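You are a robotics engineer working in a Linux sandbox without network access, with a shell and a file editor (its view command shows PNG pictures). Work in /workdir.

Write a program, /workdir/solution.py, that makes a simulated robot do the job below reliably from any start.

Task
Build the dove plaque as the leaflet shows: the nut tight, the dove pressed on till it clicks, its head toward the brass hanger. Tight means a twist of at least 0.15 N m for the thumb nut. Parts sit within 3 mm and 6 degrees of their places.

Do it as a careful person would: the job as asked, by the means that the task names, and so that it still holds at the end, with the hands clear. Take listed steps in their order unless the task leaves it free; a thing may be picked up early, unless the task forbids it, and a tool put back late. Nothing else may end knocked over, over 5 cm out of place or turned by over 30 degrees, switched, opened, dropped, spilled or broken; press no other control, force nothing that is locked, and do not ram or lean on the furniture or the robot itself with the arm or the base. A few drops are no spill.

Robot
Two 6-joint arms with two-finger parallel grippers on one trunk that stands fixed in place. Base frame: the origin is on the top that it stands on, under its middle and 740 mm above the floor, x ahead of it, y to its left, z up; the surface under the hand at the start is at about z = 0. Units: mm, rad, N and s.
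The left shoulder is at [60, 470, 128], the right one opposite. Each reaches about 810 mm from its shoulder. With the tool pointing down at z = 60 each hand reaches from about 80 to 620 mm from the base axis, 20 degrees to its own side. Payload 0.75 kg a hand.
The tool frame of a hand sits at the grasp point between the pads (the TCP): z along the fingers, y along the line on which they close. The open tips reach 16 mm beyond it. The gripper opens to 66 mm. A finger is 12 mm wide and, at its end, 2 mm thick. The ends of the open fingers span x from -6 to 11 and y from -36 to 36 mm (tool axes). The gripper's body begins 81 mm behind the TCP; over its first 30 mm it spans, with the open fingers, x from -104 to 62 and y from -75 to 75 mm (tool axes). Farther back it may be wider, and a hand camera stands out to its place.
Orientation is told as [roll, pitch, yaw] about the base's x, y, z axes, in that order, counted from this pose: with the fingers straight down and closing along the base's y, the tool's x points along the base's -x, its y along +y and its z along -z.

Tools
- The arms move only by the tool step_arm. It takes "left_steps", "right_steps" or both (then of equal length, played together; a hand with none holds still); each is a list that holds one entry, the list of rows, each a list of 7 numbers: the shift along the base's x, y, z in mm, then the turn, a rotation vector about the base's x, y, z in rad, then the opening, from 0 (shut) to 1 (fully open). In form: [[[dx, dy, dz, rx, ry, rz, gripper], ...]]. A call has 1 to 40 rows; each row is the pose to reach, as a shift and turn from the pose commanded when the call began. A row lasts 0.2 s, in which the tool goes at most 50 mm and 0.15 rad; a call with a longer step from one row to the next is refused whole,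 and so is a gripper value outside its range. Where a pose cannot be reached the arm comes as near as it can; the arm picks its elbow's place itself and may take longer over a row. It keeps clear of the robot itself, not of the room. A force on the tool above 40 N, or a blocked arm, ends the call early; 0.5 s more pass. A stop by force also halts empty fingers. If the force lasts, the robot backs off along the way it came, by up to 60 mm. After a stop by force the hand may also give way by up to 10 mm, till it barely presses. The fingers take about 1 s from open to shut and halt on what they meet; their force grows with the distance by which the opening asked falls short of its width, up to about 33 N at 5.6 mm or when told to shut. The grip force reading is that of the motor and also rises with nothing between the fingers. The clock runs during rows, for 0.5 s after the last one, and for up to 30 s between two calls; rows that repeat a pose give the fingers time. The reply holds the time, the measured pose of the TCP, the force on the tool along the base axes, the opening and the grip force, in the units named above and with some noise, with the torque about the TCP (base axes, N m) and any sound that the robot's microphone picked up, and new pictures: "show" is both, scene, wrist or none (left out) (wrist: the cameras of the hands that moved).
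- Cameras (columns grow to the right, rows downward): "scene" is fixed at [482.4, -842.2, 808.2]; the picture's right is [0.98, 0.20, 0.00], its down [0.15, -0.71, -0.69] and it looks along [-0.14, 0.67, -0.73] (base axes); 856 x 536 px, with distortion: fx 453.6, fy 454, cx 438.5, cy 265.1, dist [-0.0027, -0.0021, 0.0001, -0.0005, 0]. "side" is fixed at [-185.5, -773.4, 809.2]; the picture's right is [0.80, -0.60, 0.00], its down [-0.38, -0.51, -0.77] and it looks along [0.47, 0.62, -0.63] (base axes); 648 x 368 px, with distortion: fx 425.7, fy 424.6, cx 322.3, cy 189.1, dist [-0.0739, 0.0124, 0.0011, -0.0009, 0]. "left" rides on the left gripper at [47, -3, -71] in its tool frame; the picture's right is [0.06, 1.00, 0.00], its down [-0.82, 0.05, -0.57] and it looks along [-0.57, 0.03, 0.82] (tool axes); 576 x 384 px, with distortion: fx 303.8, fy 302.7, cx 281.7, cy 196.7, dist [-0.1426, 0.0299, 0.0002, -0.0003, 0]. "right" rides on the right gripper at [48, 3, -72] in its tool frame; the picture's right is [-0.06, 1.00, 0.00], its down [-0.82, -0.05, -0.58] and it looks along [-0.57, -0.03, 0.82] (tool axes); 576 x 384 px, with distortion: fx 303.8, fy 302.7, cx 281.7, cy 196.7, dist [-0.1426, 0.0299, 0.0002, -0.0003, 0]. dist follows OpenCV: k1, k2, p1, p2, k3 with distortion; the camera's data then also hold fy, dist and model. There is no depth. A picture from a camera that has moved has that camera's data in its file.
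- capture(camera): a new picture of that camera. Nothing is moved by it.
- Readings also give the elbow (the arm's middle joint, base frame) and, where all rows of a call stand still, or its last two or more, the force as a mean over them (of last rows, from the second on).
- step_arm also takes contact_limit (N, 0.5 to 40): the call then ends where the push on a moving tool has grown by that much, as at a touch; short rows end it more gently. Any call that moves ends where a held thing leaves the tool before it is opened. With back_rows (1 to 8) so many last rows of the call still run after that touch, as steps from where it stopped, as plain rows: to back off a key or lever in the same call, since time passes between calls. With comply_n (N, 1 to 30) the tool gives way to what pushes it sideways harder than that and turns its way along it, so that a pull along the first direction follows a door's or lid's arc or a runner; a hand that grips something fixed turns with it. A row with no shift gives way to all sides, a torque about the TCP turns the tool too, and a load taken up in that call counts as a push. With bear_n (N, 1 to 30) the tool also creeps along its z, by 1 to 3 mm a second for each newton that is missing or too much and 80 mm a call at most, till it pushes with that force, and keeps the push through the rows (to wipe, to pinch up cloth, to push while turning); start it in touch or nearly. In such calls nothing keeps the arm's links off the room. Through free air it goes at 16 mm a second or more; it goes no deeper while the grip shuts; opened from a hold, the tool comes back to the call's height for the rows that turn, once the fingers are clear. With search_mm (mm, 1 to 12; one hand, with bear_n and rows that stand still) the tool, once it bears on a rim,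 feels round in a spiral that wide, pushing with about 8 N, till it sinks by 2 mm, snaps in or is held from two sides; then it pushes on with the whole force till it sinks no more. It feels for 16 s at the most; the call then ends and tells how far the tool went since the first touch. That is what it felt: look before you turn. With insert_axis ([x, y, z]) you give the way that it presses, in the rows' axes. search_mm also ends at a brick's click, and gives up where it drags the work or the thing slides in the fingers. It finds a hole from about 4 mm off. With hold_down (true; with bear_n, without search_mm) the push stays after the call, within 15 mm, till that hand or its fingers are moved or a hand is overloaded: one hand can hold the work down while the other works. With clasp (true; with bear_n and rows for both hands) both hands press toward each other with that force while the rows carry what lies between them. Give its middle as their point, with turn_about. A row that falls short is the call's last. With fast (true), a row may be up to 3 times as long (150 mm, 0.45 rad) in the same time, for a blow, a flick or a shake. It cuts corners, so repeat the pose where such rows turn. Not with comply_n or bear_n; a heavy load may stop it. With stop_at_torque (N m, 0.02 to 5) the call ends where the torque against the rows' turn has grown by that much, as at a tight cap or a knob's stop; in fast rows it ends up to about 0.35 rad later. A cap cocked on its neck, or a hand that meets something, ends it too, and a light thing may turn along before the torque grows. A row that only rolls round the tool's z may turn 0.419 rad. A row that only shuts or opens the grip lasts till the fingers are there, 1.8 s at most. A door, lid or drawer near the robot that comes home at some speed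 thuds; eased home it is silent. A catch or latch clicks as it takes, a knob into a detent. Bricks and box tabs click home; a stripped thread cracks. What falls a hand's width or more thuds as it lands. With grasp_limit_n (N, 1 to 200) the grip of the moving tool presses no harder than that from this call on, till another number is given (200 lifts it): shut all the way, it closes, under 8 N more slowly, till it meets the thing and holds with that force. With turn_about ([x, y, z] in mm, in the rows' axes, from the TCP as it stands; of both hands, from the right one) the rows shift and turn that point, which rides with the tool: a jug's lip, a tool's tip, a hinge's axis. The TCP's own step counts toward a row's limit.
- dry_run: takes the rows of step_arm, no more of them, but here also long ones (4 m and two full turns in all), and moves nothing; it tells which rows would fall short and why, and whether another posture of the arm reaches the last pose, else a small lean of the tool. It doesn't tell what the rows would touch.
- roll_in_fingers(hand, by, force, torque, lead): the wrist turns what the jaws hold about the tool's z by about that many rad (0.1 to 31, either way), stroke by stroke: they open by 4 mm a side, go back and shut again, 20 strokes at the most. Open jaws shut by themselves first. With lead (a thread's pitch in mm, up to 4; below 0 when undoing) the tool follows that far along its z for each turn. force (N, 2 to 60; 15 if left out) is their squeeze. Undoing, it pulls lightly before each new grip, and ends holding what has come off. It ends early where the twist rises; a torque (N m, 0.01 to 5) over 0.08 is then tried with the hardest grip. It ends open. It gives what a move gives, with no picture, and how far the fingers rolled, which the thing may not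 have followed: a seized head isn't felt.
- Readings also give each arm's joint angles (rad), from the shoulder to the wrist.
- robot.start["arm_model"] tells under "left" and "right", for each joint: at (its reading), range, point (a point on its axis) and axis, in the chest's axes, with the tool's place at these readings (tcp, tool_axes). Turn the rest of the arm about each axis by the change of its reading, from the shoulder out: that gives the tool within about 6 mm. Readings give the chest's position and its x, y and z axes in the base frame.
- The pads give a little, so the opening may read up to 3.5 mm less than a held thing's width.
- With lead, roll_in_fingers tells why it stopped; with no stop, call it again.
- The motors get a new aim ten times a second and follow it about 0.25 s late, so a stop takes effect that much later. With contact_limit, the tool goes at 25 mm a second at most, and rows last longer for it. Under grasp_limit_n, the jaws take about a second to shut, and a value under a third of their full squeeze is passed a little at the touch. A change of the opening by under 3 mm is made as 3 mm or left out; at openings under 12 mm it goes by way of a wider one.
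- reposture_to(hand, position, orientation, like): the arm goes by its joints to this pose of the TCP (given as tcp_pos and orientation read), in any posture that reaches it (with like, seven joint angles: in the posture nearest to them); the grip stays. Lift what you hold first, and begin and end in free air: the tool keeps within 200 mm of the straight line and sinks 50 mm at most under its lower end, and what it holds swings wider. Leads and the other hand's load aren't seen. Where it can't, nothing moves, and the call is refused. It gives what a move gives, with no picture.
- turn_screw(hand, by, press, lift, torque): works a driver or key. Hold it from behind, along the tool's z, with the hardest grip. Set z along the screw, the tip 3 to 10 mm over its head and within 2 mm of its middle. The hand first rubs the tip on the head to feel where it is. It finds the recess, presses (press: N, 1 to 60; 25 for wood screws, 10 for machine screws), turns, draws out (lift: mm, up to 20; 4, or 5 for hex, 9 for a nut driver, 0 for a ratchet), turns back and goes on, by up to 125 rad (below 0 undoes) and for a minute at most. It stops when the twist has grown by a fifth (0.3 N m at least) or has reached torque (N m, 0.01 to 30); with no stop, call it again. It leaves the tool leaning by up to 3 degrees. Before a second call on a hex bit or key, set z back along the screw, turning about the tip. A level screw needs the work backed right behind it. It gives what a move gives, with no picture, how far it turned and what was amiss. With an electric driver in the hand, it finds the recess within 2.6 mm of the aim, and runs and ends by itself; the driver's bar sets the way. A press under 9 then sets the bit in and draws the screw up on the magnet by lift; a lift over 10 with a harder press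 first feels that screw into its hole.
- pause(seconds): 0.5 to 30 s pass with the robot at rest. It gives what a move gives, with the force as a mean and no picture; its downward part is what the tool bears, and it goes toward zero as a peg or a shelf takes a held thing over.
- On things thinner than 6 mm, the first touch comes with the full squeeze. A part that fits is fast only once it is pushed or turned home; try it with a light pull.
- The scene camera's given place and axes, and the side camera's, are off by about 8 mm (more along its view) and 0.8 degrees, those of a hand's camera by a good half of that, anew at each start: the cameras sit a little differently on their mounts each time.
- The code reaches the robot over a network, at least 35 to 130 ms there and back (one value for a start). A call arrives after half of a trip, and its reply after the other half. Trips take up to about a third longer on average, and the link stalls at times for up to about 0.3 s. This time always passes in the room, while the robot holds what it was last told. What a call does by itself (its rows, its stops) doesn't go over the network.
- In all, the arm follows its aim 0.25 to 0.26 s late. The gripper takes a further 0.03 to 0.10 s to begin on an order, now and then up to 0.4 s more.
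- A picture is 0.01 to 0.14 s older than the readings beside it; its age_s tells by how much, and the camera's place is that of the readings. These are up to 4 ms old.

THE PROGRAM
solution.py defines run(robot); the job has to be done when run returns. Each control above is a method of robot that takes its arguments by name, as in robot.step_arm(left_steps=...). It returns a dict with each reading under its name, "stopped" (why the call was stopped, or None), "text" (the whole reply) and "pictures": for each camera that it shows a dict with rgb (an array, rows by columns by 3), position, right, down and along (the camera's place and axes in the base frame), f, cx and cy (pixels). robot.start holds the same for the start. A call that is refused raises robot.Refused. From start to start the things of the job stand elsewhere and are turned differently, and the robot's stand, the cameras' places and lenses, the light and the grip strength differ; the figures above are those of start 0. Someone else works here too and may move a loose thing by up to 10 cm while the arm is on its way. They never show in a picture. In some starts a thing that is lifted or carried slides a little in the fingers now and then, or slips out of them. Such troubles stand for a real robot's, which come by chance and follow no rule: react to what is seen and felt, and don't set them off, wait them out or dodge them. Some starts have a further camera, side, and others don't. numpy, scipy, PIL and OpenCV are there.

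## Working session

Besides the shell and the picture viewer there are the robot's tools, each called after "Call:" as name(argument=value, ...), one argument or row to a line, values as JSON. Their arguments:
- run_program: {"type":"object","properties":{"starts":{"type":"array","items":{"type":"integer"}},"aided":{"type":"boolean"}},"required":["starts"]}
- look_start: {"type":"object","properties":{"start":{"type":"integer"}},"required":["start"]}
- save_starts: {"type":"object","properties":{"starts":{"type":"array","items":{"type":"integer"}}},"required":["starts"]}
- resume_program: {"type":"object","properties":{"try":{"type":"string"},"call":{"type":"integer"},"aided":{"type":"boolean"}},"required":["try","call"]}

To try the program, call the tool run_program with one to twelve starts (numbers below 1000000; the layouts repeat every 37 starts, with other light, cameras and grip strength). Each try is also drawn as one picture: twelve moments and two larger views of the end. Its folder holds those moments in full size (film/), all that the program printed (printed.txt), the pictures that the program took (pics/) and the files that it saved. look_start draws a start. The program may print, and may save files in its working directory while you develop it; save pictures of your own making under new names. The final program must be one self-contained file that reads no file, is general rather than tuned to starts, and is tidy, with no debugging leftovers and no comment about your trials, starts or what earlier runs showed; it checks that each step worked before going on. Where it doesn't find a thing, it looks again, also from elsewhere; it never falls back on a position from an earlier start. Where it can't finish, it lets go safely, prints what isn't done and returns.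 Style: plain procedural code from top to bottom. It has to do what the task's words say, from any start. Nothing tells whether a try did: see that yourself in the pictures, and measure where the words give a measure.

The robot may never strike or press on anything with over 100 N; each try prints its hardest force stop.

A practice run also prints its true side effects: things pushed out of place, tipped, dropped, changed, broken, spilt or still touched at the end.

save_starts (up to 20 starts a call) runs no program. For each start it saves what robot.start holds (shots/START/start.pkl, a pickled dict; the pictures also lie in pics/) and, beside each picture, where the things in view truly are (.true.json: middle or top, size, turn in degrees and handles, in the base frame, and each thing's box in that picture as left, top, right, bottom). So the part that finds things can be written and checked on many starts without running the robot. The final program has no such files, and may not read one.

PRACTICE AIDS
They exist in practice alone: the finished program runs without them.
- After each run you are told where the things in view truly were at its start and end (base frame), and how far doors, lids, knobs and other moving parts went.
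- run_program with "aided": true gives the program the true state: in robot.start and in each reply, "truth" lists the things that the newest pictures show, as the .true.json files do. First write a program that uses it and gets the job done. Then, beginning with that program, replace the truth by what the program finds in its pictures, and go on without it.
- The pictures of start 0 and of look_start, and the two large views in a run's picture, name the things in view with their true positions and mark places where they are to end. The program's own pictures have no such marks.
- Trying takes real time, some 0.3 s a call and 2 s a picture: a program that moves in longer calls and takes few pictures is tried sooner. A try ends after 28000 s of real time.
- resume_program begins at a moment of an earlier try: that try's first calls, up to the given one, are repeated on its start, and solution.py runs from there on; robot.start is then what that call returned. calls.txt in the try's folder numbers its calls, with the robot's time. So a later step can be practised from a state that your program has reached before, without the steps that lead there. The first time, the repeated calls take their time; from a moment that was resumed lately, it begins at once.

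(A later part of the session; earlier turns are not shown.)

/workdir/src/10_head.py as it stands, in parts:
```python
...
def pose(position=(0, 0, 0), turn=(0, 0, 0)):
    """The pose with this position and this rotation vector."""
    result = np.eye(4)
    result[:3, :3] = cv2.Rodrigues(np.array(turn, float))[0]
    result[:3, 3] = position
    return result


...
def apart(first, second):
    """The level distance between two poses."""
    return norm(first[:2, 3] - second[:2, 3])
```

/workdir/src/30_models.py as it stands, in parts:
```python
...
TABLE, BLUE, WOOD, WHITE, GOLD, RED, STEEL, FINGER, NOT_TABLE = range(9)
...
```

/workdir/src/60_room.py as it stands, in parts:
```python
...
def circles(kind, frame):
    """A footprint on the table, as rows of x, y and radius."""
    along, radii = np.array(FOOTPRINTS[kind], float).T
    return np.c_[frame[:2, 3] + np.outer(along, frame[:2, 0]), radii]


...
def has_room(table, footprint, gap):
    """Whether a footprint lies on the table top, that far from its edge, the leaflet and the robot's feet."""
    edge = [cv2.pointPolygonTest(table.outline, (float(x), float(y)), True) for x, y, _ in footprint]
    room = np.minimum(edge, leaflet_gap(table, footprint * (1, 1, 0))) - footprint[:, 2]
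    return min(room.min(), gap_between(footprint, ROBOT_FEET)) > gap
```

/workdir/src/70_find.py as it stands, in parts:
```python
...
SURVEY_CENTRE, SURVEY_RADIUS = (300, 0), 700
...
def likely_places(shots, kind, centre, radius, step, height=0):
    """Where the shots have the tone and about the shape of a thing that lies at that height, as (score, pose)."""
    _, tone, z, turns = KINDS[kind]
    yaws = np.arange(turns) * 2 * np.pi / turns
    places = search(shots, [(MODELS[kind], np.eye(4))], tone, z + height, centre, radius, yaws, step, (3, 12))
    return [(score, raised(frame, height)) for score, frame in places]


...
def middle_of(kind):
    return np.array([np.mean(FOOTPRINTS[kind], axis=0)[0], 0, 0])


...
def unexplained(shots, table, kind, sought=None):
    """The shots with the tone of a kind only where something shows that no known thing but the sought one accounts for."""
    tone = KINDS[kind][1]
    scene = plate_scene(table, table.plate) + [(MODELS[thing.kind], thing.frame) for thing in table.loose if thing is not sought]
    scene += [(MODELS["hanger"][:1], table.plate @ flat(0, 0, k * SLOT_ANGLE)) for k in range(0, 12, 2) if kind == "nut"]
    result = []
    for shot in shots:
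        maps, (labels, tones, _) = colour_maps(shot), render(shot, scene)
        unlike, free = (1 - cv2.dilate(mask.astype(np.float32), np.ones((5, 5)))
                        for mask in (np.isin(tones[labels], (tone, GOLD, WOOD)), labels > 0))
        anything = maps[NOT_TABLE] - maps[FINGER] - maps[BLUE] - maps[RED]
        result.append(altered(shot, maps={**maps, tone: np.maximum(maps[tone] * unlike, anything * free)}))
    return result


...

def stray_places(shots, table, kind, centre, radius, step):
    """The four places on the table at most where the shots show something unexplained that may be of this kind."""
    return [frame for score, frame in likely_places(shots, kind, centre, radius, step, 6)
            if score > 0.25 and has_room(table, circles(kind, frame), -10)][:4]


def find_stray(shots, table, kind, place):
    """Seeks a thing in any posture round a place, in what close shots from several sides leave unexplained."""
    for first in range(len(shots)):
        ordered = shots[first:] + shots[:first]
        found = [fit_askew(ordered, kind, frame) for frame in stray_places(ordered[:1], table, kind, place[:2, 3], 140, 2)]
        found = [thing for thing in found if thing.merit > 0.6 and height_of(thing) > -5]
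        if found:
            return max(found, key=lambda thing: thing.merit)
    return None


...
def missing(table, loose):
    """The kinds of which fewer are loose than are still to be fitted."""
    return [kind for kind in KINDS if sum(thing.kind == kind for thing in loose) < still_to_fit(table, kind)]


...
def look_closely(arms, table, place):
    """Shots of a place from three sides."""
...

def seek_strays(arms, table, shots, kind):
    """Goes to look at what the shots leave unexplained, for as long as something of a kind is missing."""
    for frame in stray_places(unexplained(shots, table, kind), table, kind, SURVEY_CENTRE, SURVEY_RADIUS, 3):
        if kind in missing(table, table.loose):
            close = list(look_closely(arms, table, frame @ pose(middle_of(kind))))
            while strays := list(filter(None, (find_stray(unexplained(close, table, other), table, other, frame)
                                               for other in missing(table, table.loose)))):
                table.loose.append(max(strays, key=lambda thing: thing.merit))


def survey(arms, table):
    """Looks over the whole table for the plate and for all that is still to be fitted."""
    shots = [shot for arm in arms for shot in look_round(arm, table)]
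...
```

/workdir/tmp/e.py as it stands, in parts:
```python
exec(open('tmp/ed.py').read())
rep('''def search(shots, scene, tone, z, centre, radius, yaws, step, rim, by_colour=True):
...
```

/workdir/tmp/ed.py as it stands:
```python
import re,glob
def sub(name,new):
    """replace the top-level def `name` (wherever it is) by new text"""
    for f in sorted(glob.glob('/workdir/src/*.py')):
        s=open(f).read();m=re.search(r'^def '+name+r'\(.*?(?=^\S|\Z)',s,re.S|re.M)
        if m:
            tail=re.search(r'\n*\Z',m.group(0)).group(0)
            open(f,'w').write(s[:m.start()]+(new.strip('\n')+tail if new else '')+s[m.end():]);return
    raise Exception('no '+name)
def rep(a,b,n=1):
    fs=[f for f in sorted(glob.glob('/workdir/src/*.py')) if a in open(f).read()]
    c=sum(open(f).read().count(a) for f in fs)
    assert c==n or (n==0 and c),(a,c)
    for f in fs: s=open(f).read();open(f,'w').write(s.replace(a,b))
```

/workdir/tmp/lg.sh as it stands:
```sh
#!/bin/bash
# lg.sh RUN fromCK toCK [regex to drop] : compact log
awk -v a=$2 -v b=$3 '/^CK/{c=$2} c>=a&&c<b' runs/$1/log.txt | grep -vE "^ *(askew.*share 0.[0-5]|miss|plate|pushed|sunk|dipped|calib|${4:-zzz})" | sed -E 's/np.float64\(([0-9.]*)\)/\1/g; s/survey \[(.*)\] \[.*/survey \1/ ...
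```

```bash
cd /workdir && cat src/85_rays* src/90_centre*
```

```text
# ---------------------------------------------------------------- the plate and its rays

RIM = np.array([60.0, 0.0, 0.0])


def slot_seat(number):
    """Where a ray lies on the plate. The even slots are marked white, the odd ones gold."""
    return flat(0, 0, number * SLOT_ANGLE) @ pose((SLOT_END + 0.7, 0, PLATE_TOP))


def empty_slots(table, kind):
    filled = [thing.slot for thing in table.fitted if thing.kind == kind]
    return [number for number in range(kind == "long ray", 12, 2) if number not in filled]


def slots_in_reach(arm, table, plate, kind, spare=0.0):
    return {number for number in empty_slots(table, kind)
            if can_take(arm, table, raised(plate @ slot_seat(number) @ upright_grasp(kind), 8), spare)}


def nearer_arm(arms, thing):
    return min(arms, key=lambda arm: reach_of(arm, thing.frame @ pose(GRIPS[thing.kind].spot)))


def serves(arms, table, plate, kind, spare=0.0):
    """Whether, with the plate in this pose, there is a slot for each ray of a kind in reach of the arm nearer to it."""
    slots = [slots_in_reach(arm, table, plate, kind, spare) for arm in arms]
    owners = [nearer_arm(arms, thing) for thing in table.loose if thing.kind == kind]
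    return (len(slots[0] | slots[1]) == len(empty_slots(table, kind))
            and all(len(own) >= owners.count(arm) for arm, own in zip(arms, slots)))


def choose_bench(arms, table):
    """A pose for the plate between the two arms in which all its rays can be fitted."""
    def cost(plate):
        crowd = len(in_the_way(table.loose, circles("plaque", plate), 12))
        stretch = max(reach_of(arm, plate) for arm in arms)
        return crowd + stretch / 5 + 2 * abs(yaw_of(inv(table.plate) @ plate))

    plates = sorted((flat(x, y, yaw_of(table.plate) + turn) for x in range(200, 290, 10) for y in range(-30, 31, 10)
                     for turn in np.radians(np.arange(-30, 30, 5))), key=cost)
    for kinds, spare in ((RAYS, 0.13), (RAYS, 0.06), (RAYS[:1] if still_to_fit(table, RAYS[0]) else RAYS[1:], 0.03)):
        for plate in plates:
            if has_room(table, circles("plaque", plate), 5) and all(serves(arms, table, plate, kind, spare) for kind in kinds):
                return plate
    raise Mishap("there is no place where the arms reach all the slots")


def move_plate(arms, table):
    """Takes the plate by its bolt to the bench: over the loose parts while it is empty, else along the table."""
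    plate = Record(kind="plate", frame=table.plate)
    arm, grasp = plan_grasp(arms, table, plate, lambda arm, grasp: can_take(arm, table, table.bench @ grasp, 0.02)
                            and abs(aim(arm, table.bench @ grasp)[5] - aim(arm, table.plate @ grasp)[5]) < 2)
    print("move plate", arm.hand, six(table.plate), six(table.bench), "tilt %.2f" % tilt_of(grasp), "call", arm.robot.calls)  # DEV
    arm.grip = GRIPS["plate"].opening / 66
    travel(arm, table, plate.frame @ grasp, above=70)
    seen = watch_plate(look(arm), table)
    if apart(seen, plate.frame) > 15:
        raise Mishap("the back plate lies otherwise than was thought")
    plate.frame = seen
    close_on(arm, plate, grasp)
    lift = 0 if table.fitted else 32
    way = six(inv(table.plate) @ table.bench)
    stops = [table.plate @ from_six(way * share) for share in np.linspace(0, 1, int(norm(way[:2]) / 40) + 2)]
    move(arm, *[raised(stop, lift) @ inv(arm.hold) for stop in stops], step=6 if table.fitted else 15)
    lay_down(arm, table.bench)
    table.plate, table.inspected = plate.frame, False
    travel(arm, table, plate.frame @ grasp, above=70)
    watch_plate(look(arm), table)


def see_both(arm, table):
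    """Measures the plate and the held thing in one shot; gives the plate's pose."""
    if not is_holding(arm):
        raise Lost(f"the {arm.held.kind} has slipped out of the fingers")
    shot = look(arm)
    plate = watch_plate(shot, table, [(MODELS[arm.held.kind], arm.tool @ arm.hold)])
    see_held(arm, shot, plate_scene(table, plate))
    return plate


def held_from(arm, goal):
    """How the held thing lies in the axes of a pose that it is to take."""
    return six(inv(goal) @ arm.tool @ arm.hold)


def line_up(arm, entry, slack):
    """Settles the arm till sinking would take the held thing to its entry; tells whether it had been near that before."""
    misses = []
    for _ in range(6):
        misses.append(six(inv(entry) @ shoulder_to(arm, entry[2, 3], arm.hold[:3, 3]) @ arm.hold))
        print("  miss", misses[-1] * K6, "height %.1f" % held_from(arm, entry)[2])  # DEV
        if (abs(misses[-1][:2]) < slack).all() and norm(misses[-1][3:]) < 0.025:
            break
        hover(arm, entry @ inv(arm.hold), 12)
    return norm(misses[0][:2]) < 6


def dip_into_slot(arm, table, seat):
    """Lines the held ray's dovetail up over its slot and lowers it slowly, wagging it so that it finds its way in."""
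    entry = seat @ pose((0.6, 0, TEETH_TOP - PLATE_TOP - 1.5), (0, -0.015, 0))
    if apart(arm.tool, table.plate @ entry @ inv(arm.hold)) > 12:
        travel(arm, table, table.plate @ entry @ inv(arm.hold), above=18)
    for _ in range(6):
        hover(arm, table.plate @ entry @ inv(arm.hold), 12)
        plate = see_both(arm, table)
        tool = plate @ entry @ inv(arm.hold)
        if not can_take(arm, table, tool) or tilt_of(arm.hold) > 0.18:
            break
        if apart(tool, arm.tool) > 12:
            travel(arm, table, tool, above=18)
        elif line_up(arm, plate @ entry, (0.7, 0.5)):
            lower(arm, held_from(arm, plate @ entry)[2] - 3.5, 0)
            sink(arm, held_from(arm, plate @ seat)[2], wags=0.04 * np.sin(np.arange(31) * np.pi / 3))
            print("  dipped", held_from(arm, plate @ seat) * K6)  # DEV
            return
    raise Mishap(f"the {arm.held.kind} cannot be put in as it is held")


def push_home(arm, seat, beyond):
    """Pushes the held ray down and against its slot's end, since a long ray that lies farther out tips over the rim."""
    push = (held_from(arm, seat)[0] + beyond) / HAND_LENGTH
    turn_wrist(arm, [(0, push / 2, 0), (0, push, 0)])
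    print("  pushed", held_from(arm, seat) * K6)  # DEV
    farthest = min(held_from(arm, seat)[0], -0.7)
    lower(arm, held_from(arm, seat)[2] + 0.5, 2)
    for _ in range(4):
        print("  sunk", held_from(arm, seat) * K6)  # DEV
        if held_from(arm, seat)[0] > farthest + 1.3 - beyond:
            turn_wrist(arm, [(0, 0.003, 0.01), (0, 0.006, -0.01), (0, 0.008, 0)])
    lower(arm, held_from(arm, seat)[2], 1)
    press(arm, 2 * beyond)


def seat_ray(arm, table, seat):
    """Works the held ray into its slot till it is seen to lie on the slot's floor; lifts it again if it lands on the teeth."""
    for _ in range(3):
        dip_into_slot(arm, table, seat)
        for pushes in range(4):
            goal = see_both(arm, table) @ seat
            off = held_from(arm, goal)
            print("  home" if pushes else "  seen", off * K6, truth_near(arm.tool @ arm.hold))  # DEV
            if pushes and abs(off[1]) < 1 and off[2] < 5.5 and off[4] < 0.06:
                return
            if abs(off[1]) > 0.9 or off[2] > 6.5 or pushes == 3:
                break
            push_home(arm, goal, 2.5 if arm.held.kind == "long ray" else 0.7)
        ease(arm)
        sink(arm, -16)
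    raise Mishap(f"the {arm.held.kind} did not go into its slot")


def look_down(arm):
    """A shot with open fingers from straight above where the hand is."""
    arm.grip = 1.0
    move_joints(arm, line(arm, arm.joints, (0, 0, 55)))
    return look(arm)


def note_fitted(table, thing, seat):
    thing.seat = seat
    table.loose.remove(thing)
    table.fitted.append(thing)
    table.inspected = len(table.fitted) not in (6, 12)


def in_plate_axes(shot, table, others=()):
    """The shot with its camera's pose told in the axes of the plate that it shows."""
    return altered(shot, camera=inv(watch_plate(shot, table, others)) @ shot.camera)


def see_slot(shots, table, number):
    """The ray in a slot, as shots from several sides show it in the plate's axes; None if there is none."""
    kind, seat = RAYS[1 - number % 2], slot_seat(number)
    scene = plate_scene(Record(fitted=[ray for ray in table.fitted if ray.slot != number]))
    fit = max((fit_part(shots, scene, kind, seat @ pose(RIM, (0, tip, 0)) @ pose(-RIM),
                        leash([1, 0.7, 0.1, 0.003, 0.02, 0.03], RIM)) for tip in (0, 0.09, 0.18)), key=lambda fit: fit.share)
    off = six(inv(seat @ pose(RIM)) @ fit.frame @ pose(RIM))
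    print("  SLOT", number, shots[0].n, len(shots), "share %.2f n %d" % (fit.share, fit.count), off * K6, truth_near(table.plate @ fit.frame))  # DEV
    if fit.share < 0.55:
        return None
    return Record(kind=kind, slot=number, seat=fit.frame, frame=table.plate @ fit.frame,
                  flat=norm(off[:3]) < 2.8 and off[4] < 0.11)


def check_ray(arm, table, thing, number):
    """Looks from two sides whether a ray lies flat in its slot, and notes it as fitted if so."""
    expected = [(MODELS[thing.kind], table.plate @ slot_seat(number))]
    shots = [in_plate_axes(shot, table, expected) for shot in (look_down(arm), look_across(arm, table))]
    ray = see_slot(shots, table, number)
    if ray is None:
        raise Lost(f"the {thing.kind} is not in its slot")
    thing.frame, thing.slot = ray.frame, number
    if not ray.flat:
        raise Mishap(f"the {thing.kind} does not lie flat in its slot")
    note_fitted(table, thing, ray.seat)


def busy_arm(arms, table):
    return min(arms, key=lambda arm: apart(arm.tool, table.plate))


def view_plate(arm, table, roll_angle, lean):
    """Goes to look at the whole plate; gives the shot in the plate's axes."""
    tool = view_pose(arm, table, table.plate[:3, 3], 300, roll_angle, lean)
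    if tool is None:
        raise Mishap("there is no place from where to look at the plate")
    arm.grip = 1.0
    travel(arm, table, tool)
    return in_plate_axes(look(arm), table)


def inspect_rays(arms, table):
    """Looks at all slots from both sides. A ray that lies flat in one counts as fitted, one that has tipped as loose."""
    shots = [view_plate(arm, table, roll_angle, 0.4)
             for arm in sorted(arms, key=lambda arm: apart(arm.tool, table.plate)) for roll_angle in (1.3, -1.3)]
    rays = list(filter(None, (see_slot(shots, table, number) for number in range(12))))
    table.fitted = [ray for ray in rays if ray.flat]
    table.loose = [thing for thing in table.loose if not in_the_way(rays, circles(thing.kind, thing.frame), -12)]
    table.loose += [ray for ray in rays if not ray.flat]
    table.inspected = True


def fit_ray(arms, table, kind):
    """Does the next thing toward fitting the rays of a kind: clears the bench, brings the plate there or fits a ray."""
    rays = [thing for thing in table.loose if thing.kind == kind]
    if not rays:
        raise Lost(f"a {kind} is missing")
    ready = serves(arms, table, table.plate, kind, 0.02) and has_room(table, circles("plaque", table.plate), 0)
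    if ready and (table.fitted or serves(arms, table, table.plate, RAYS[1], 0.04)):
        table.bench = table.plate
    else:
        table.bench = choose_bench(arms, table)
    crowd = in_the_way(table.loose, circles("plaque", table.bench), 0 if table.bench is table.plate else 12)
    if crowd:
        put_aside(take(arms, table, crowd[0]), table)
    elif table.bench is not table.plate:
        move_plate(arms, table)
    else:
        owners = [nearer_arm(arms, thing) for thing in rays]
        arm = min(owners, key=owners.count)
        thing = min((ray for ray, owner in zip(rays, owners) if owner is arm),
                    key=lambda ray: crowding(table, ray, ray.frame @ upright_grasp(kind)))
        take([arm], table, thing)
        awry = six(arm.hold @ upright_grasp(kind))
        if norm(awry[:3]) > 9 or norm(awry[3:]) > 0.1:
            put_aside(arm, table)
            return
        shared = slots_in_reach(arm.other, table, table.plate, kind, 0.02)
        number = min(slots_in_reach(arm, table, table.plate, kind, 0.02),
                     key=lambda number: (number in shared, reach_of(arm, table.plate @ slot_seat(number))))
        print(" slot", number, "reach %.0f" % reach_of(arm, table.plate @ slot_seat(number) @ upright_grasp(kind)))  # DEV
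        seat_ray(arm, table, slot_seat(number))
        ease(arm)
        let_go(arm, 8)
        check_ray(arm, table, thing, number)


# ---------------------------------------------------------------- the disc, the nut and the dove

DISC_SEAT = PLATE_TOP + RAY_HEIGHT
NUT_SEAT = DISC_SEAT + DISC_HEIGHT
THREAD_TOP, DOVE_SEAT = 44.8, 52.8
STROKE = 10 * np.pi / 6
TIGHT, WRIST_FRICTION = 0.15, 0.05
JOINT_STIFFNESS = 280e3


def take_upright(arms, table, kind, suits=lambda arm, grasp: True):
    """Takes the one thing of its kind with an upright hand, after laying it nearer if only a leaning hand reaches it."""
    things = [thing for thing in table.loose if thing.kind == kind]
    if not things:
        raise Lost(f"the {kind} is missing")
    for _ in range(3):
        arm = take(arms, table, things[0], lambda arm, grasp: tilt_of(grasp) > 0.1 or suits(arm, grasp))
        if tilt_of(arm.hold) < 0.1:
            return arm, things[0]
        put_aside(arm, table)
    raise Mishap(f"the {kind} cannot be taken upright")


def facing(arm, table):
    """The yaw on the plate of a round held thing at which the wrist is not rolled."""
    return heading(arm, table.plate[:3, 3]) - yaw_of(table.plate) + yaw_of(DOWN @ arm.hold)


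def over_bolt(arm, table, entry, aside):
    """Lines the held thing up over the bolt, after a look past it from so far aside; gives the plate's pose."""
    for _ in range(3):
        planned = table.plate
        view = max((planned @ entry @ inv(arm.hold) @ pose((0, side * aside, 0)) for side in (1, -1)),
                   key=lambda tool: (can_take(arm, table, tool), tool[0, 3] - 3 * reach_of(arm, tool)))
        travel(arm, table, view, above=16)
        hover(arm, view, 12)
        plate = see_both(arm, table)
        if not can_take(arm, table, plate @ entry @ inv(arm.hold)) or tilt_of(arm.hold) > 0.15:
            break
        if apart(plate, planned) < 12:
            line_up(arm, plate @ entry, (0.4, 0.4))
            return plate
    raise Mishap(f"the {arm.held.kind} cannot be put on as it is held")


def onto_bolt(arm, entry, depth):
    """Lowers the held thing so far over the bolt's end, feeling round for its hole where it lands beside that."""
    if lower(arm, held_from(arm, entry)[2] + depth, 1) > 1.5:
        print("  poked", held_from(arm, entry) * K6)  # DEV
        turn_wrist(arm, [(size * np.sin(k), size * np.cos(k), 0) for k, size in enumerate(np.linspace(0.004, 0.013, 30))]
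                   + [(0, 0, 0)])
    print("  onto", held_from(arm, entry) * K6)  # DEV
    if held_from(arm, entry)[2] > 2 - depth:
        raise Mishap(f"the {arm.held.kind} did not go onto the bolt")


def see_on_bolt(shot, table, kind, seat):
    """Measures how a thing sits on the bolt; gives its pose on the plate, or None if it is not there."""
    below = Record(plate=table.plate, fitted=[thing for thing in table.fitted if thing.kind != kind])
    plate = watch_plate(shot, below, [(MODELS[kind], table.plate @ seat)])
    table.plate = below.plate
    fit = fit_part([shot], plate_scene(below, plate), kind, plate @ seat,
                   leash([0.5, 0.5, 5, 0.01, 0.01, 0.1]), (10, 6, 3, 1.5))
    print("  ON BOLT", kind, shot.n, "share %.2f" % fit.share, six(inv(plate) @ fit.frame) * K6, truth_of(kind))  # DEV
    return inv(plate) @ fit.frame if fit.share > 0.55 and apart(fit.frame, plate) < 2.5 else None


def slip_on(arms, table, kind, height, aside):
    """Slips the disc or the nut down the bolt till it rests at that height."""
    arm, thing = take_upright(arms, table, kind)
    seat = flat(0, 0, facing(arm, table), height)
    plate = over_bolt(arm, table, levelled(seat, BOLT_TOP), aside)
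    onto_bolt(arm, plate @ levelled(seat, BOLT_TOP), 5)
    move_joints(arm, line(arm, arm.joints, (0, 0, 3 - held_from(arm, plate @ seat)[2])), step=5)
    lower(arm, held_from(arm, plate @ seat)[2] - 0.5, 1)
    let_go(arm)
    seen = see_on_bolt(look_down(arm), table, kind, seat)
    if seen is None:
        raise Lost(f"the {kind} is not on the bolt")
    note_fitted(table, thing, seen)


def roll(arm, angle, pace=0.4, **options):
    """Turns the wrist alone by so much in each row; tells whether the torque ended that."""
    command = arm.joints + arm.lead
    path = [command + (0, 0, 0, 0, 0, part) for part in np.linspace(0, angle, int(abs(angle) / pace) + 2)[1:]]
    take_readings(arm, arm.robot.step_arm(**as_rows(arm, path), **options))
    arm.lead = path[-1] - arm.joints
    if arm.reply["stopped"]:
        note_stop(arm)
    return bool(arm.reply["stopped"])


def ease(arm):
    """Takes the command back to where the joints are, so that the hand neither presses nor springs when it opens."""
    arm.ways = np.zeros(6)
    send(arm, [arm.joints + trail(arm, arm.joints, arm.ways)])


def press(arm, force):
    """Adds about so much to the downward push, by winding up the shoulder and the elbow, each for its lever."""
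    elbow_lever = FOREARM * np.sin(arm.joints[1] + arm.joints[2])
    sink(arm, force * reach_of(arm, arm.tool) ** 2 / JOINT_STIFFNESS, force * elbow_lever / JOINT_STIFFNESS)


def twist(arm):
    """The mean of some readings of the torque with which the wrist turns clockwise."""
    axis = tool_pose(arm.hand, arm.joints)[:3, 2]
    return -np.mean([arm.robot.pause(seconds=0.5)[arm.hand + "_moment"] @ axis for _ in range(5)])


def grip_nut(arm, table, nut):
    """Measures how high the nut sits and shuts the fingers on it, the wrist rolled back and in line with the bolt."""
    def grasp(plate):
        turn = heading(arm, plate[:3, 3]) - yaw_of(plate) + STROKE / 2
        return plate @ flat(0, 0, turn, max(NUT_SEAT + 5.5, nut.seat[2, 3] + 4)) @ DOWN @ pose((-0.8, 0, -FINGERTIPS[2]))

    arm.grip = GRIPS["nut"].opening / 66
    travel(arm, table, grasp(table.plate), above=45)
    shot = look(arm)
    for thing in (nut, table.fitted[-2]):
        seen = see_on_bolt(shot, table, thing.kind, thing.seat)
        if seen is None:
            raise Mishap(f"the {thing.kind} was not made out on the bolt")
        thing.seat = pose((0, 0, seen[2, 3])) if thing is nut else seen
    reach_down(arm, grasp(watch_plate(shot, table)))
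    set_grip(arm, 0)
    if abs(arm.gap - GRIPS["nut"].width + 0.5) > 3:
        raise Mishap("the fingers did not shut on the nut")


def holds_twist(arm):
    """Turns on in small steps as long as the nut resists; tells whether it then takes well over the twist asked."""
    for step in range(14):
        roll(arm, 0.035)
        torque = twist(arm) - WRIST_FRICTION
        print("  twist %.3f" % torque, arm.reply[arm.hand + "_contact_force"][2])  # DEV
        if torque > 1.4 * TIGHT:
            return True
        if step > 1 and torque < 0.6 * TIGHT:
            break
    return False


def tighten_nut(arms, table):
    """Screws the nut down stroke by stroke, pressing on it so that the plate does not turn along."""
    nut = table.fitted[-1]
    arm = busy_arm(arms, table)
    for _ in range(14):
        grip_nut(arm, table, nut)
        press(arm, 9)
        table.tight = nut.seat[2, 3] < NUT_SEAT + 2.2 and holds_twist(arm) and carry(arm.tool, FINGERTIPS)[2] > NUT_SEAT + 1
        if not table.tight:
            roll(arm, STROKE / 2 - arm.joints[5], 0.2, stop_at_torque=TIGHT)
        print("  tips %.1f" % carry(arm.tool, FINGERTIPS)[2], arm.reply[arm.hand + "_contact_force"][2])  # DEV
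        ease(arm)
        let_go(arm)
        if table.tight:
            return
    raise Mishap("the nut does not get tight")


def find_hanger(arm, table):
    """Looks behind which white slot the hanger is, and counts the plate's yaw from there."""
    shares = np.zeros(6)
    for roll_angle in (0, 1.57, -1.57, 2.9):
        shot = view_plate(arm, table, roll_angle, 0)
        for k in range(6):
            fit = fit_part([shot], plate_scene(table), "hanger", flat(0, 0, 2 * k * SLOT_ANGLE),
                           leash([1, 1, 0.1, 0.001, 0.001, 0.01]), (3, 1.5))
            shares[k] = max(shares[k], fit.share * (fit.count > 30))
        print("  hanger", shot.n, shares)  # DEV
        if shares.max() > max(0.6, np.sort(shares)[-2] + 0.25):
            turn = flat(0, 0, 2 * shares.argmax() * SLOT_ANGLE)
            table.plate = table.plate @ turn
            for thing in table.fitted:
                thing.seat = inv(turn) @ thing.seat
            return
    raise Mishap("the hanger was not made out")


def has_clicked(arm):
    return "snap" in arm.heard or "click" in arm.heard


def press_home(arm, table):
    """Presses the held dove on, harder and harder, till it clicks; where no click is heard, a light pull tells if it is fast."""
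    try:
        for _ in range(10):
            if not has_clicked(arm) and arm.reply[arm.hand + "_contact_force"][2] < 30:
                press(arm, 4)
                print("  press", arm.reply[arm.hand + "_contact_force"], "%.1f" % held_from(arm, table.plate)[2], arm.heard)  # DEV
    except Mishap:
        print("The press on the dove reached the arm's limit.")
    ease(arm)
    if not has_clicked(arm):
        sink(arm, -10)
        if held_from(arm, see_both(arm, table))[2] > DOVE_SEAT + 2.5:
            raise Mishap("the dove did not click")
        lower(arm, held_from(arm, table.plate)[2] - DOVE_SEAT, 1)


def fit_dove(arms, table):
    """Presses the dove onto the bolt's end with its head toward the hanger."""
    find_hanger(busy_arm(arms, table), table)
    entry = pose((0, 0, BOLT_TOP))
    arm, dove = take_upright(arms, table, "dove", lambda arm, grasp: can_take(arm, table, table.plate @ entry @ grasp, 0.05))
    plate = over_bolt(arm, table, entry, 0)
    arm.heard = ""
    onto_bolt(arm, plate @ entry, 5)
    if abs(held_from(arm, see_both(arm, table))[5]) > 0.05:
        turn_wrist(arm, [(0, 0, held_from(arm, table.plate)[5])])
    press_home(arm, table)
    note_fitted(table, dove, pose((0, 0, DOVE_SEAT)))
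    let_go(arm)
    seen = see_on_bolt(look_down(arm), table, "dove", dove.seat)
    if seen is None or abs(yaw_of(seen)) > 0.09 or abs(seen[2, 3] - DOVE_SEAT) > 3:
        raise Unfinished("the dove has clicked, but it was not seen to sit straight")
```

```bash
cd /workdir && cat tmp/sv.py; echo ------; cat tmp/u1.py; echo ------; cat dev/log.py; echo -----; cat dev/t_dropcfg.py dev/t_drop.py; echo ----; cat mk.sh rs.sh; cat tmp/devlib.py; ls runs | tail -12; df -h . | tail -1
```

```text
exec(open('/workdir/tmp/devlib.py').read())
# sv.py GLOB [max]: replays the survey mosaics: what list_loose misses and the stray places
import re
for run in sorted(glob.glob('runs/'+sys.argv[1])):
    L=open(run+'/log.txt').read().split('CK ')[1:];k=0
    for a,b in zip(L,L[1:]):
        if '\nsurvey' not in a: continue
        k+=1
        if k>int(sys.argv[2]): break
        c0,c1=int(a.split()[0]),int(b.split()[0])
        class U(pickle.Unpickler):
            def persistent_load(s,p): return Record(calls=0) if p=='robot' else Record
        n0=U(open(f'{run}/ck{c0:04d}.pkl','rb')).load()[2];arms,t=ck(run[5:],c1)
        shots=[]
        for n in range(n0,n0+14):
            s=load(run,n);A=arms[HANDS.index(s.hand)];s.camera=true_tool(A,s.joints)@A.mount
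            if abs(s.joints[5]-2.85)>.3 and abs(s.joints[5]+2.85)>.3: break
            shots.append(s)
        T={}
        for s in shots:
            for x in s.truth or []: T[(x['name'],*x['centre'])]=x
        def near(kind,F):
            p=carry(F,middle_of(kind));x=min(T.values(),key=lambda x:norm(np.array(x['centre'][:2])-p[:2])+5*(KIND.get(x['name'])!=kind));d=norm(np.array(x['centre'][:2])-p[:2])
            return KIND.get(x['name'])==kind and d<20,f"{x['name'][:5]}~{d:.0f}"
        map_table(shots,t);t.loose=list_loose(shots,t);o=[f'FALSE {x.kind} {x.merit:.2f} {near(x.kind,x.frame)[1]}' for x in t.loose if not near(x.kind,x.frame)[0]]
        for kind in missing(t,t.loose):
            u=unexplained(shots,t,kind);P=[(s,F) for s,F in likely_places(u,kind,SURVEY_CENTRE,SURVEY_RADIUS,3,6) if s>.25 and has_room(t,circles(kind,F),-10)][:5]
            o.append(f"{still_to_fit(t,kind)-sum(x.kind==kind for x in t.loose)}x{kind[:5]}: "+' '.join(('+' if near(kind,F)[0] else '-')+'%.2f'%s for s,F in P))
        print(run[5:],c0,' | '.join(o),flush=True)
------
exec(open('/workdir/tmp/devlib.py').read())
ims=[]
for arg in sys.argv[1:]:
    r,c0,kind=arg.split(':');run='runs/'+r;c0=int(c0);c1=min(c for c in [int(f[-8:-4]) for f in glob.glob(run+'/ck*.pkl')] if c>c0)
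    class U(pickle.Unpickler):
        def persistent_load(s,p): return Record(calls=0) if p=='robot' else Record
    n0=U(open(f'{run}/ck{c0:04d}.pkl','rb')).load()[2];arms,t=ck(r,c1);shots=[load(run,n) for n in range(n0,n0+14)];shots=[s for s in shots if abs(abs(s.joints[5])-2.85)<.3]
    map_table(shots,t);t.loose=list_loose(shots,t);u=unexplained(shots,t,kind)
    im=cv2.cvtColor((255*overhead(u,KINDS[kind][1],SURVEY_CENTRE,233,3,16)[0]).clip(0,255).astype(np.uint8),cv2.COLOR_GRAY2BGR);to=lambda p:np.round((np.asarray(p)[...,:2]-(300,0))/3+233).astype(np.int32)
    cv2.polylines(im,[to(t.outline)],True,(0,255,0))
    for F in stray_places(u,t,kind,SURVEY_CENTRE,SURVEY_RADIUS,3): cv2.polylines(im,[to(carry(F,np.insert(MODELS[kind][0].corners,2,0,axis=1)))],True,(0,0,255))
    ims.append(cv2.flip(im.transpose(1,0,2)[60:400],-1))
cv2.imwrite('tmp/a.png',np.hstack(ims))
------

import pickle, os, time
np.set_printoptions(precision=2,suppress=True,linewidth=200)
DEV=Record(n=0,truth={},robot=None)
class Spy:
    def __init__(s,robot):
        s.r=robot;s.start=robot.start;s.Refused=robot.Refused;s.note(robot.start);s.calls=0
        with open('calls.pkl','wb') as o: pickle.dump(('start',{},{k:v for k,v in s.start.items() if k not in('pictures','truth')}),o)
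    def note(s,reply):
        if 'truth' in reply and reply.get('pictures'): DEV.truth=reply['truth']
    def __getattr__(s,name):
        def f(**kw):
            r=getattr(s.r,name)(**kw);s.calls+=1;s.note(r)
            with open('calls.pkl','ab') as o: pickle.dump((name,kw,{k:v for k,v in r.items() if k not in('pictures','truth')}),o)
            if r.get('stopped'): print('  [call',s.calls,name,'STOPPED:',r['stopped'],']')
            return r
        return f
_make_shot=make_shot
def make_shot(arm,picture):
    s=_make_shot(arm,picture);s.n=DEV.n;DEV.n+=1
    d=dict(vars(s));d.pop('rgb');d.pop('fingers');d.pop('arm');d['hand']=arm.hand;d['hold']=getattr(arm,'hold',None);d['held']=arm.held and arm.held.kind;t=getattr(DEV,'table',None);d['plate']=t and t.plate;d['fitted']=t and [(x.kind,x.seat) for x in t.fitted];p=dict(picture);p['rgb']=cv2.imencode('.png',p['rgb'])[1];d['picture']=p
    d['mount']=arm.mount;d['truth']=DEV.truth;d['tag']=getattr(DEV,'tag',None);d['call']=getattr(arm.robot,'calls',0)
    pickle.dump(d,open(f'shot{s.n:03d}.pkl','wb'))
    return s
def true_pose(t):
    x,y,z=t['centre'];a=np.radians(t['yaw']);n=t['name']
    if n=='back plate': return flat(x,y,a+np.pi/2)@pose((-22,0,0))
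    if n=='long ray': return flat(x,y,a)@pose((-53.5,0,0))
    if n=='short ray': return flat(x,y,a)@pose((-37.5,0,0))
    if n=='wooden dove': return flat(x,y,a+np.pi/2)@pose((2.3,0,0))
    return flat(x,y,a)
KIND={'back plate':'plate','long ray':'long ray','short ray':'short ray','clamp disc':'disc','thumb nut':'nut','wooden dove':'dove'}

_print=print
def print(*a):
    with open('log.txt','a') as o: _print(*a,file=o)

K6=np.array([1,1,1,1e3,1e3,1e3])
import sys,io,glob,types
class _P(pickle.Pickler):
    def persistent_id(s,o): return 'robot' if isinstance(o,Spy) else 'Record' if o is Record else None
def checkpoint(arms,table):
    DEV.table=table;c=arms[0].robot.calls
    with open(f'ck{c:04d}.pkl','wb') as f: _P(f).dump((arms,table,DEV.n))
    print('CK',c,len(table.fitted),'t',max(a.reply['clock'] for a in arms))
_run=run
def run(robot):
    if robot.start.get('clock',1)==0: return _run(robot)
    robot=Spy(robot)
    class U(pickle.Unpickler):
        def persistent_load(s,p): return robot if p=='robot' else Record
    arms,table,DEV.n=U(io.BytesIO(RESUME[1])).load();robot.calls=RESUME[0];DEV.table=table
    finish(robot,arms,table)
_finish=finish
def finish(robot,arms,table):
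    try: _finish(robot,arms,table)
    except Exception:
        import traceback;print('CRASH',traceback.format_exc()[-1500:])
def truth_near(frame,x=40):
    T=DEV.truth
    if not T: return ''
    p=carry(frame,(x,0,0));t=min(T,key=lambda t:norm(np.array(t['centre'])-p));o=f"TRUE {t['name'][:5]} z {t['centre'][2]} tilt {t.get('tilt')}"
    for b in T:
        if b['name']=='back plate': o+=' r %.1f'%norm(np.array(t['centre'][:2])-true_pose(b)[:2,3])
    return o
_send=send
def send(arm,commands,**o):
    a=(arm.joints.copy(),arm.lead.copy());_send(arm,commands,**o)
    with open('sends.pkl','ab') as f: pickle.dump((sys._getframe(1).f_code.co_name,sys._getframe(2).f_code.co_name,arm.hand,arm.robot.calls,*a,arm.joints.copy(),arm.lead.copy(),arm.ways.copy()),f)
def truth_of(kind):
    T=DEV.truth
    if not T: return ''
    o='';P=[b for b in T if b['name']=='back plate']
    for t in T:
        if KIND.get(t['name'])==kind and P:
            P=true_pose(P[0]);o=f"TRUE z {t['foot_top_z']} tilt {t['tilt']} plateyaw {np.degrees(yaw_of(P)):.0f} rel {six(inv(P)@true_pose(t))[[0,1,5]]*(1,1,57.3)}"
    return o
-----
DROP_KINDS=RAYS;DROP_MAX=5;DROP_P=45

_rng=np.random.default_rng(5);_travel=travel;DEV.drops=0
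def travel(arm,table,tool,above=0.0):
    if arm.held is not None and arm.held.kind in DROP_KINDS and arm.tool[2,3]<45 and apart(arm.tool,table.plate)>150 and DEV.drops<DROP_MAX and (int(abs(arm.tool[0,3])*1000)%100)<DROP_P:
        DEV.drops+=1;u=(int(abs(arm.tool[1,3])*1000)%100)/100
        others=[t for t in table.loose if t is not arm.held and reach_of(arm,t.frame)<560]
        if u<0.45 or not others: goal=carry(table.plate@flat(0,0,u*200),(40+150*u,0,0))
        else: t=min(others,key=lambda t:apart(t.frame,arm.tool));goal=carry(t.frame,middle_of(t.kind)+(0,40*(u-.7),0))
        there=pose((goal[0],goal[1],105),(0,0,heading(arm,goal)+4*((u*17)%1-.5)))@DOWN
        if can_take(arm,table,there,0.05):
            _travel(arm,table,there);set_grip(arm,40);set_grip(arm,0);arm.held.frame=levelled(there);print('DROP',goal)
            raise Mishap('test drop')
    _travel(arm,table,tool,above)
----
#!/bin/bash
# usage: mk.sh [tail files]  -> solution.py = src/* + tails ; without tails, lines ending in '# DEV' are dropped
cd /workdir
if [ $# = 0 ]; then cat src/*.py | grep -v '# DEV$' > solution.py; else cat src/*.py "$@" > solution.py; fi
python3 -m py_compile solution.py && wc -l solution.py
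#!/bin/bash
# rs.sh RUNDIR CALL [tails] : build solution.py for resume_program
cd /workdir; python3 -c "print('RESUME=',($2,open('runs/$1/ck%04d.pkl'%$2,'rb').read()))" > dev/resume.py; shift; shift; ./mk.sh dev/log.py dev/resume.py "$@"
import glob,pickle,time,sys
exec(''.join(open(f).read() for f in sorted(glob.glob('/workdir/src/*.py'))))
sys.path.insert(0,'/workdir/tmp')
from plot import plot,grid
np.set_printoptions(precision=2,suppress=True,linewidth=200)
_l=pickle.load(open('/workdir/shots/0/start.pkl','rb'));NOM={h:inv(tool_pose(h,read_joints(_l,h)))@camera_axes(_l['pictures'][h]) for h in HANDS}
def mkshot(pic,reply,h,mount=None):
    q=read_joints(reply,h);mount=NOM[h] if mount is None else mount
    s=Record(picture=pic,rgb=pic['rgb'].astype(np.float32),hand=h,joints=q,gap=reply[h+'_finger_gap'],maps=None)
    s.camera=tool_pose(h,q)@mount;s.fingers=finger_mask(pic,mount,s.gap);return s
def draw(shot,scene,idx,sc=1.0,crop=None,txt=''):
    im=cv2.resize(shot.picture['rgb'][...,::-1],None,fx=sc,fy=sc,interpolation=cv2.INTER_CUBIC).copy()
    c=cv2.findContours(shot.fingers.astype(np.uint8),cv2.RETR_LIST,cv2.CHAIN_APPROX_NONE)[0]
    cv2.polylines(im,[(x*sc).astype(np.int32) for x in c],False,(255,0,255))
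    for i in idx:
        E=visible_edges(shot,scene,[i])
        if not len(E.points): continue
        uv,n=edge_pixels(shot,scene[i][1],E.points,E.ways);g,_,st=find_edges(E,scene[i][1],1.5);o=norm(g-uv,axis=1)
        for p,a,b in zip(uv,o,st): cv2.circle(im,tuple(np.round((p+.5)*sc-.5).astype(int).tolist()),1 if sc>1.2 else 0,(0,255,0) if abs(a)<.9 and b>4.8 else (0,0,255),-1)
    if crop: im=im[int(crop[1]*sc):int(crop[3]*sc),int(crop[0]*sc):int(crop[2]*sc)].copy()
    cv2.putText(im,txt,(4,im.shape[0]-6),0,0.45,(0,255,255));return im
def true_pose(t):
    x,y,z=t['centre'];a=np.radians(t['yaw']);n=t['name']
    if n=='back plate': return flat(x,y,a+np.pi/2)@pose((-22,0,0))
    if n=='long ray': return flat(x,y,a)@pose((-53.5,0,0))
    if n=='short ray': return flat(x,y,a)@pose((-37.5,0,0))
    if n=='wooden dove': return flat(x,y,a+np.pi/2)@pose((2.3,0,0))
    return flat(x,y,a)
KIND={'back plate':'plate','long ray':'long ray','short ray':'short ray','clamp disc':'disc','thumb nut':'nut','wooden dove':'dove'}
def load(run,n,mount=None):
    d=pickle.load(open(f'{run}/shot{n:03d}.pkl','rb'));s=Record(**d);s.picture['rgb']=cv2.imdecode(s.picture['rgb'],1)
    s.rgb=s.picture['rgb'].astype(np.float32);s.fingers=finger_mask(s.picture,s.mount,s.gap);return s
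def nshots(run): return len(glob.glob(run+'/shot*.pkl'))
from scipy.spatial import cKDTree
def allpts(model): return np.vstack([np.insert(p.points,2,z,axis=1) for p in model for z in (p.top,p.bottom)])
def bundle(make,x,shots,frames,sp,spread=[30]*3+[.1]*3,iters=3,reach=1.5,names=None):
    x=np.array(x,float);x0=x.copy();sp=np.broadcast_to(sp,x.shape);pri=list(frames)
    for it in range(iters):
        m=make(x);A=allpts(m);tree=cKDTree(A);dA=[]
        for j in range(len(x)):
            d=np.zeros(len(x));d[j]=1e-6;B=allpts(make(x+d))
            if len(B)!=len(A): d=-d;B=allpts(make(x+d))
            dA.append((B-A)/d[j])
        H=np.diag(1/sp**2);g=(x-x0)/sp**2;rs=[];sh=[]
        for i,s in enumerate(shots):
            f=fit_thing(s,[(m,pri[i])],[0],leash(spread),(4,3,reach));frames[i]=F=f.frame;sh.append(f.share)
            P,W,C=visible_edges(s,[(m,F)],[0])
            if len(P)<20: continue
            uv,n=edge_pixels(s.picture,F,P,W);o,st=find_edges(yellowness(s) if m[0].tone==GOLD else s.rgb,uv,n,C,reach);idx=tree.query(P)[1]
            w=ramp(st,3,9)/(1+(o/(0.4*reach))**2)**2
            Jx=np.array([((project(s.picture,carry(F,P+1e-3*d[idx]))-uv)*n).sum(1)*1e3 for d in dA]).T
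            Jf=np.array([((project(s.picture,carry(F@from_six(d),P))-uv)*n).sum(1)*1e5 for d in np.eye(6)*1e-5]).T
            S=np.diag(1/np.array(spread,float)**2);Hff=Jf.T@(Jf*w[:,None])+S;Hxf=Jx.T@(Jf*w[:,None]);gf=-Jf.T@(w*o)+S@six(inv(pri[i])@F)
            H+=Jx.T@(Jx*w[:,None])-Hxf@np.linalg.solve(Hff,Hxf.T);g+=-Jx.T@(w*o)-Hxf@np.linalg.solve(Hff,gf);rs.append(np.sqrt((w*o*o).sum()/w.sum()))
        x-=np.linalg.solve(H,g)
    print('rms %.2f share %.2f'%(np.mean(rs),np.mean(sh)))
    if names: print(' '.join(f'{n}={v:.2f}({s:.2f})' for n,v,s in zip(names,x,np.sqrt(np.diag(inv(H))))))
    return x
def calls(run):
    out=[]
    with open(run+'/calls.pkl','rb') as f:
        while True:
            try: out.append(pickle.load(f))
            except EOFError: return out
def track(run,h):
    C=calls(run);T=tool_pose(h,read_joints(C[0][2],h));out=[(0,joint_angles(h,T),read_joints(C[0][2],h),C[0][2],0)]
    for i,(n,kw,r) in enumerate(C):
        if h+'_steps' not in kw or n!='step_arm': continue
        row=kw[h+'_steps'][0][-1];T=T.copy();T[:3,3]+=row[:3];T[:3,:3]=pose(turn=row[3:6])[:3,:3]@T[:3,:3]
        if r['stopped']: T=tool_pose(h,read_joints(r,h))
        out.append((i,joint_angles(h,T),read_joints(r,h),r,len(kw[h+'_steps'][0])))
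    return out
def cload(run,n):
    s=load(run,n);S,E,M=pickle.load(open(run+'/cal.pkl','rb'))[s.hand];s.cam0=s.camera;s.camera=S@tool_pose(s.hand,s.joints+E)@M;return s
K6=np.array([1,1,1,1e3,1e3,1e3])
def sends(run):
    out=[]
    with open(run+'/sends.pkl','rb') as f:
        while True:
            try: x=pickle.load(f);out.append(Record(**dict(zip('fn fn2 hand call q0 l0 q1 l1 ways'.split(),x))))
            except EOFError: return out
import io
def ck(run,c=None):
    f=sorted(glob.glob(f'runs/{run}/ck*.pkl'))[-1] if c is None else f'runs/{run}/ck{c:04d}.pkl'
    class U(pickle.Unpickler):
        def persistent_load(s,p): return Record(calls=0) if p=='robot' else Record
    return U(open(f,'rb')).load()[:2]
034_start23
034_start27
034_start3
034_start30
035_start27
035_start3
036_start27
037_start27
038_start13
038_start14
038_start15
038_start16
/dev/vda        252G  6.7G   75G   9% /
```

```bash
cd /workdir && rm -rf old/src8 && cp -r src old/src8 && python3 - <<'E'
exec(open('tmp/ed.py').read())
rep("np.isin(tones[labels], (tone, GOLD, WOOD))","np.isin(tones[labels], (tone, GOLD, WOOD, WHITE))",1)
rep("if score > 0.25 and has_room(table, circles(kind, frame), -10)][:4]","if score > 0.25 and has_room(table, circles(kind, frame), -3)][:4]",1)
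E
sed -i 's/has_room(t,circles(kind,F),-10)/has_room(t,circles(kind,F),-3)/' tmp/sv.py
(time python3 tmp/sv.py '038_start1[34]' 6) 2>&1 | tail -20 & (python3 tmp/sv.py '038_start1[56]' 6) > tmp/o2.txt 2>&1; wait; cat tmp/o2.txt
```

```text
038_start13 0 
038_start13 82 1xshort: +0.77 +0.66 -0.49 -0.47 -0.45
038_start13 126 2xshort: +0.61 +0.58 +0.57 +0.51 -0.47
038_start13 170 3xshort: +0.60 +0.55 +0.54 +0.49 -0.46
038_start13 282 1xlong : +0.74 +0.69 -0.44 -0.41 -0.36
038_start13 356 1xlong : +0.81 +0.73 -0.55 -0.54 -0.36 | 1xshort: +0.79 -0.78 -0.76 -0.74 -0.72
038_start14 0 
038_start14 95 1xshort: +0.61 -0.59 -0.41 -0.41 -0.41
038_start14 145 
038_start14 214 3xlong : +0.88 +0.68 +0.68 -0.67 +0.57
038_start14 255 4xlong : +0.72 +0.72 +0.69 -0.66 +0.64
038_start14 349 3xlong : +0.69 +0.62 +0.60 +0.55 -0.55 | 1xshort: +0.66 -0.61 -0.60 -0.59 +0.57

real	1m16.710s
user	1m14.288s
sys	0m1.474s
038_start15 0 
038_start15 69 1xnut: -0.42 -0.33 -0.26 -0.25 -0.25
038_start15 264 1xshort: +0.84 +0.73 -0.30 -0.28 -0.28 | 1xnut: -0.66 +0.62
038_start15 337 1xnut: -0.45 -0.44 -0.29 -0.28 -0.25
038_start15 383 1xlong : +0.70 -0.65 +0.64 -0.63 -0.30 | 1xshort: +0.84 -0.77 +0.73 -0.70 -0.69 | 1xnut: -0.66 +0.62 -0.57 -0.56 -0.50
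038_start15 432 1xlong : +0.69 -0.65 +0.64 -0.63 -0.29 | 1xshort: +0.84 -0.79 +0.73 -0.71 -0.68 | 1xnut: -0.66 +0.62 -0.58 -0.57 -0.49
038_start16 0 
038_start16 86 1xlong : +0.88 +0.69 -0.67 -0.46 -0.44
038_start16 203 3xlong : +0.93 +0.71 -0.69 +0.66 +0.57
038_start16 328 
038_start16 368 1xdove: +0.62
038_start16 414 2xlong : +0.76 +0.69 -0.68 -0.59 +0.58 | 1xdove: +0.66 -0.62
```

```bash
cd /workdir && python3 tmp/u1.py '038_start15:69:nut' '038_start15:383:long ray' '038_start13:356:short ray'; tmp/lg.sh 038_start15 0 130 askew | cut -c1-260 | head -30
```

```text
CK 0 0 t 0.0
survey long.96 long.95 long.93 long.92 long.92 disc.99 nut.96 long.86 shor.94 shor.94 dove.89 shor.88 shor.87 shor.87 shor.84
CK 60 0 t 127
take short right [172 -145 0.3 0. -0. -0.22] [0. 0. 0. 0. 0. 0.] call 60
 see short 30 0.98 n 98 [-0.6 0.13 0.71 -0.06 -0.88 4.29]
 fingers [16, 16]
 down [0.5 0.99 -0.03] reach 350 4.5
 gap 15 [0.2 0.68 -0.95]
 aside short [149 -180 0. 0. 0. -0.44]
DROP [182 -267 -0.05]
MISHAP test drop call 69
CK 69 0 t 153
survey long.96 long.95 long.94 long.93 long.92 disc.98 long.88 shor.94 shor.92 shor.89 shor.88 shor.86 dove.83 shor.8
survey long.96 long.96 long.95 long.93 long.93 disc.98 long.88 shor.93 shor.9 shor.9 shor.89 shor.88 dove.88 shor.76
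```

View /workdir/tmp/a.png

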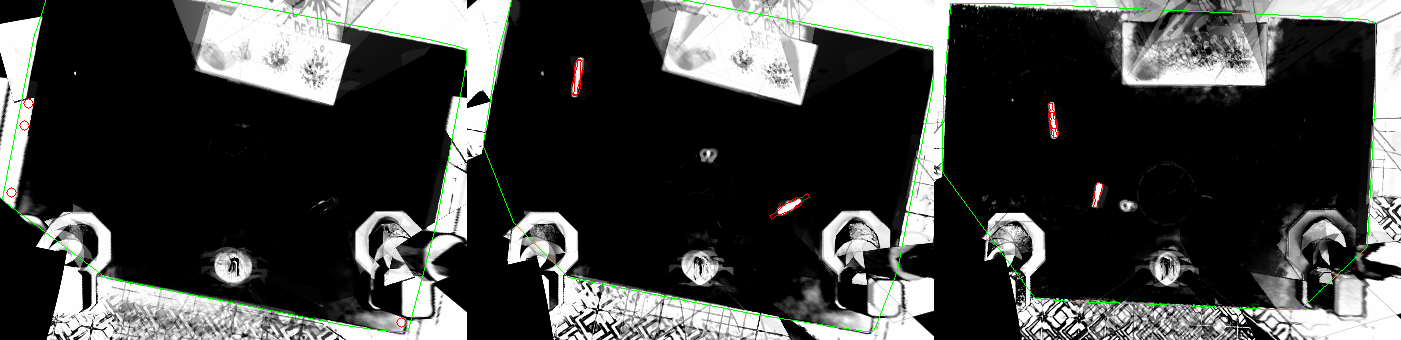

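```bash
cd /workdir && python3 - <<'E'
exec(open('tmp/ed.py').read())
sub('stray_places','''def stray_places(shots, table, kind, centre, radius, step):
    """The places on the table where the shots show something unexplained that may be of this kind, the likeliest first."""
    return [frame for score, frame in likely_places(shots, kind, centre, radius, step, 6)
            if score > 0.25 and has_room(table, circles(kind, frame), -3)]
''')
rep("stray_places(ordered[:1], table, kind, place[:2, 3], 140, 2)]","stray_places(ordered[:1], table, kind, place[:2, 3], 140, 2)[:4]]",1)
sub('seek_strays','''def seek_strays(arms, table, shots, kind):
    """Goes to look at what the shots leave unexplained, for as long as something of a kind is missing."""
    visited = []
    for frame in stray_places(unexplained(shots, table, kind), table, kind, SURVEY_CENTRE, SURVEY_RADIUS, 3):
        place = frame @ pose(middle_of(kind))
        if kind in missing(table, table.loose) and len(visited) < 4 and all(apart(place, other) > 70 for other in visited):
            visited.append(place)
            close = list(look_closely(arms, table, place))
            while strays := list(filter(None, (find_stray(unexplained(close, table, other), table, other, place)
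                                               for other in missing(table, table.loose)))):
                table.loose.append(max(strays, key=lambda thing: thing.merit))
''')
E
cat dev/t_rays_only.py; ./mk.sh dev/log.py dev/t_dropcfg.py dev/t_drop.py dev/t_rays_only.py; cat tmp/su.sh
```

```text
_next_step=next_step
def next_step(arms,table):
    if len(table.fitted)>=12 and table.inspected: raise Unfinished('test done')
    _next_step(arms,table)
2152 solution.py
#!/bin/bash
# su.sh RUN : mishaps per start
for d in runs/$1_start*; do echo "== ${d#runs/}: $(grep -E '^(MISHAP|Stopped|CRASH|The plaque|While)' $d/log.txt | sed -E 's/MISHAP (the |a )?//; s/stopped in row [0-9]+ \((left|right) hand\): //; s/\(the readings.*one//; s/; the commanded.*one//; s/ call /@/; s/ does not lie flat in its slot/ notflat/; s/ lies otherwise than was thought/ otherwise/; s/(left|right) arm was stopped: the//; s/ on the tool passed its limit at//; s/Not done.*//; s/ ray//' | tr '\n' ';')"; done
```

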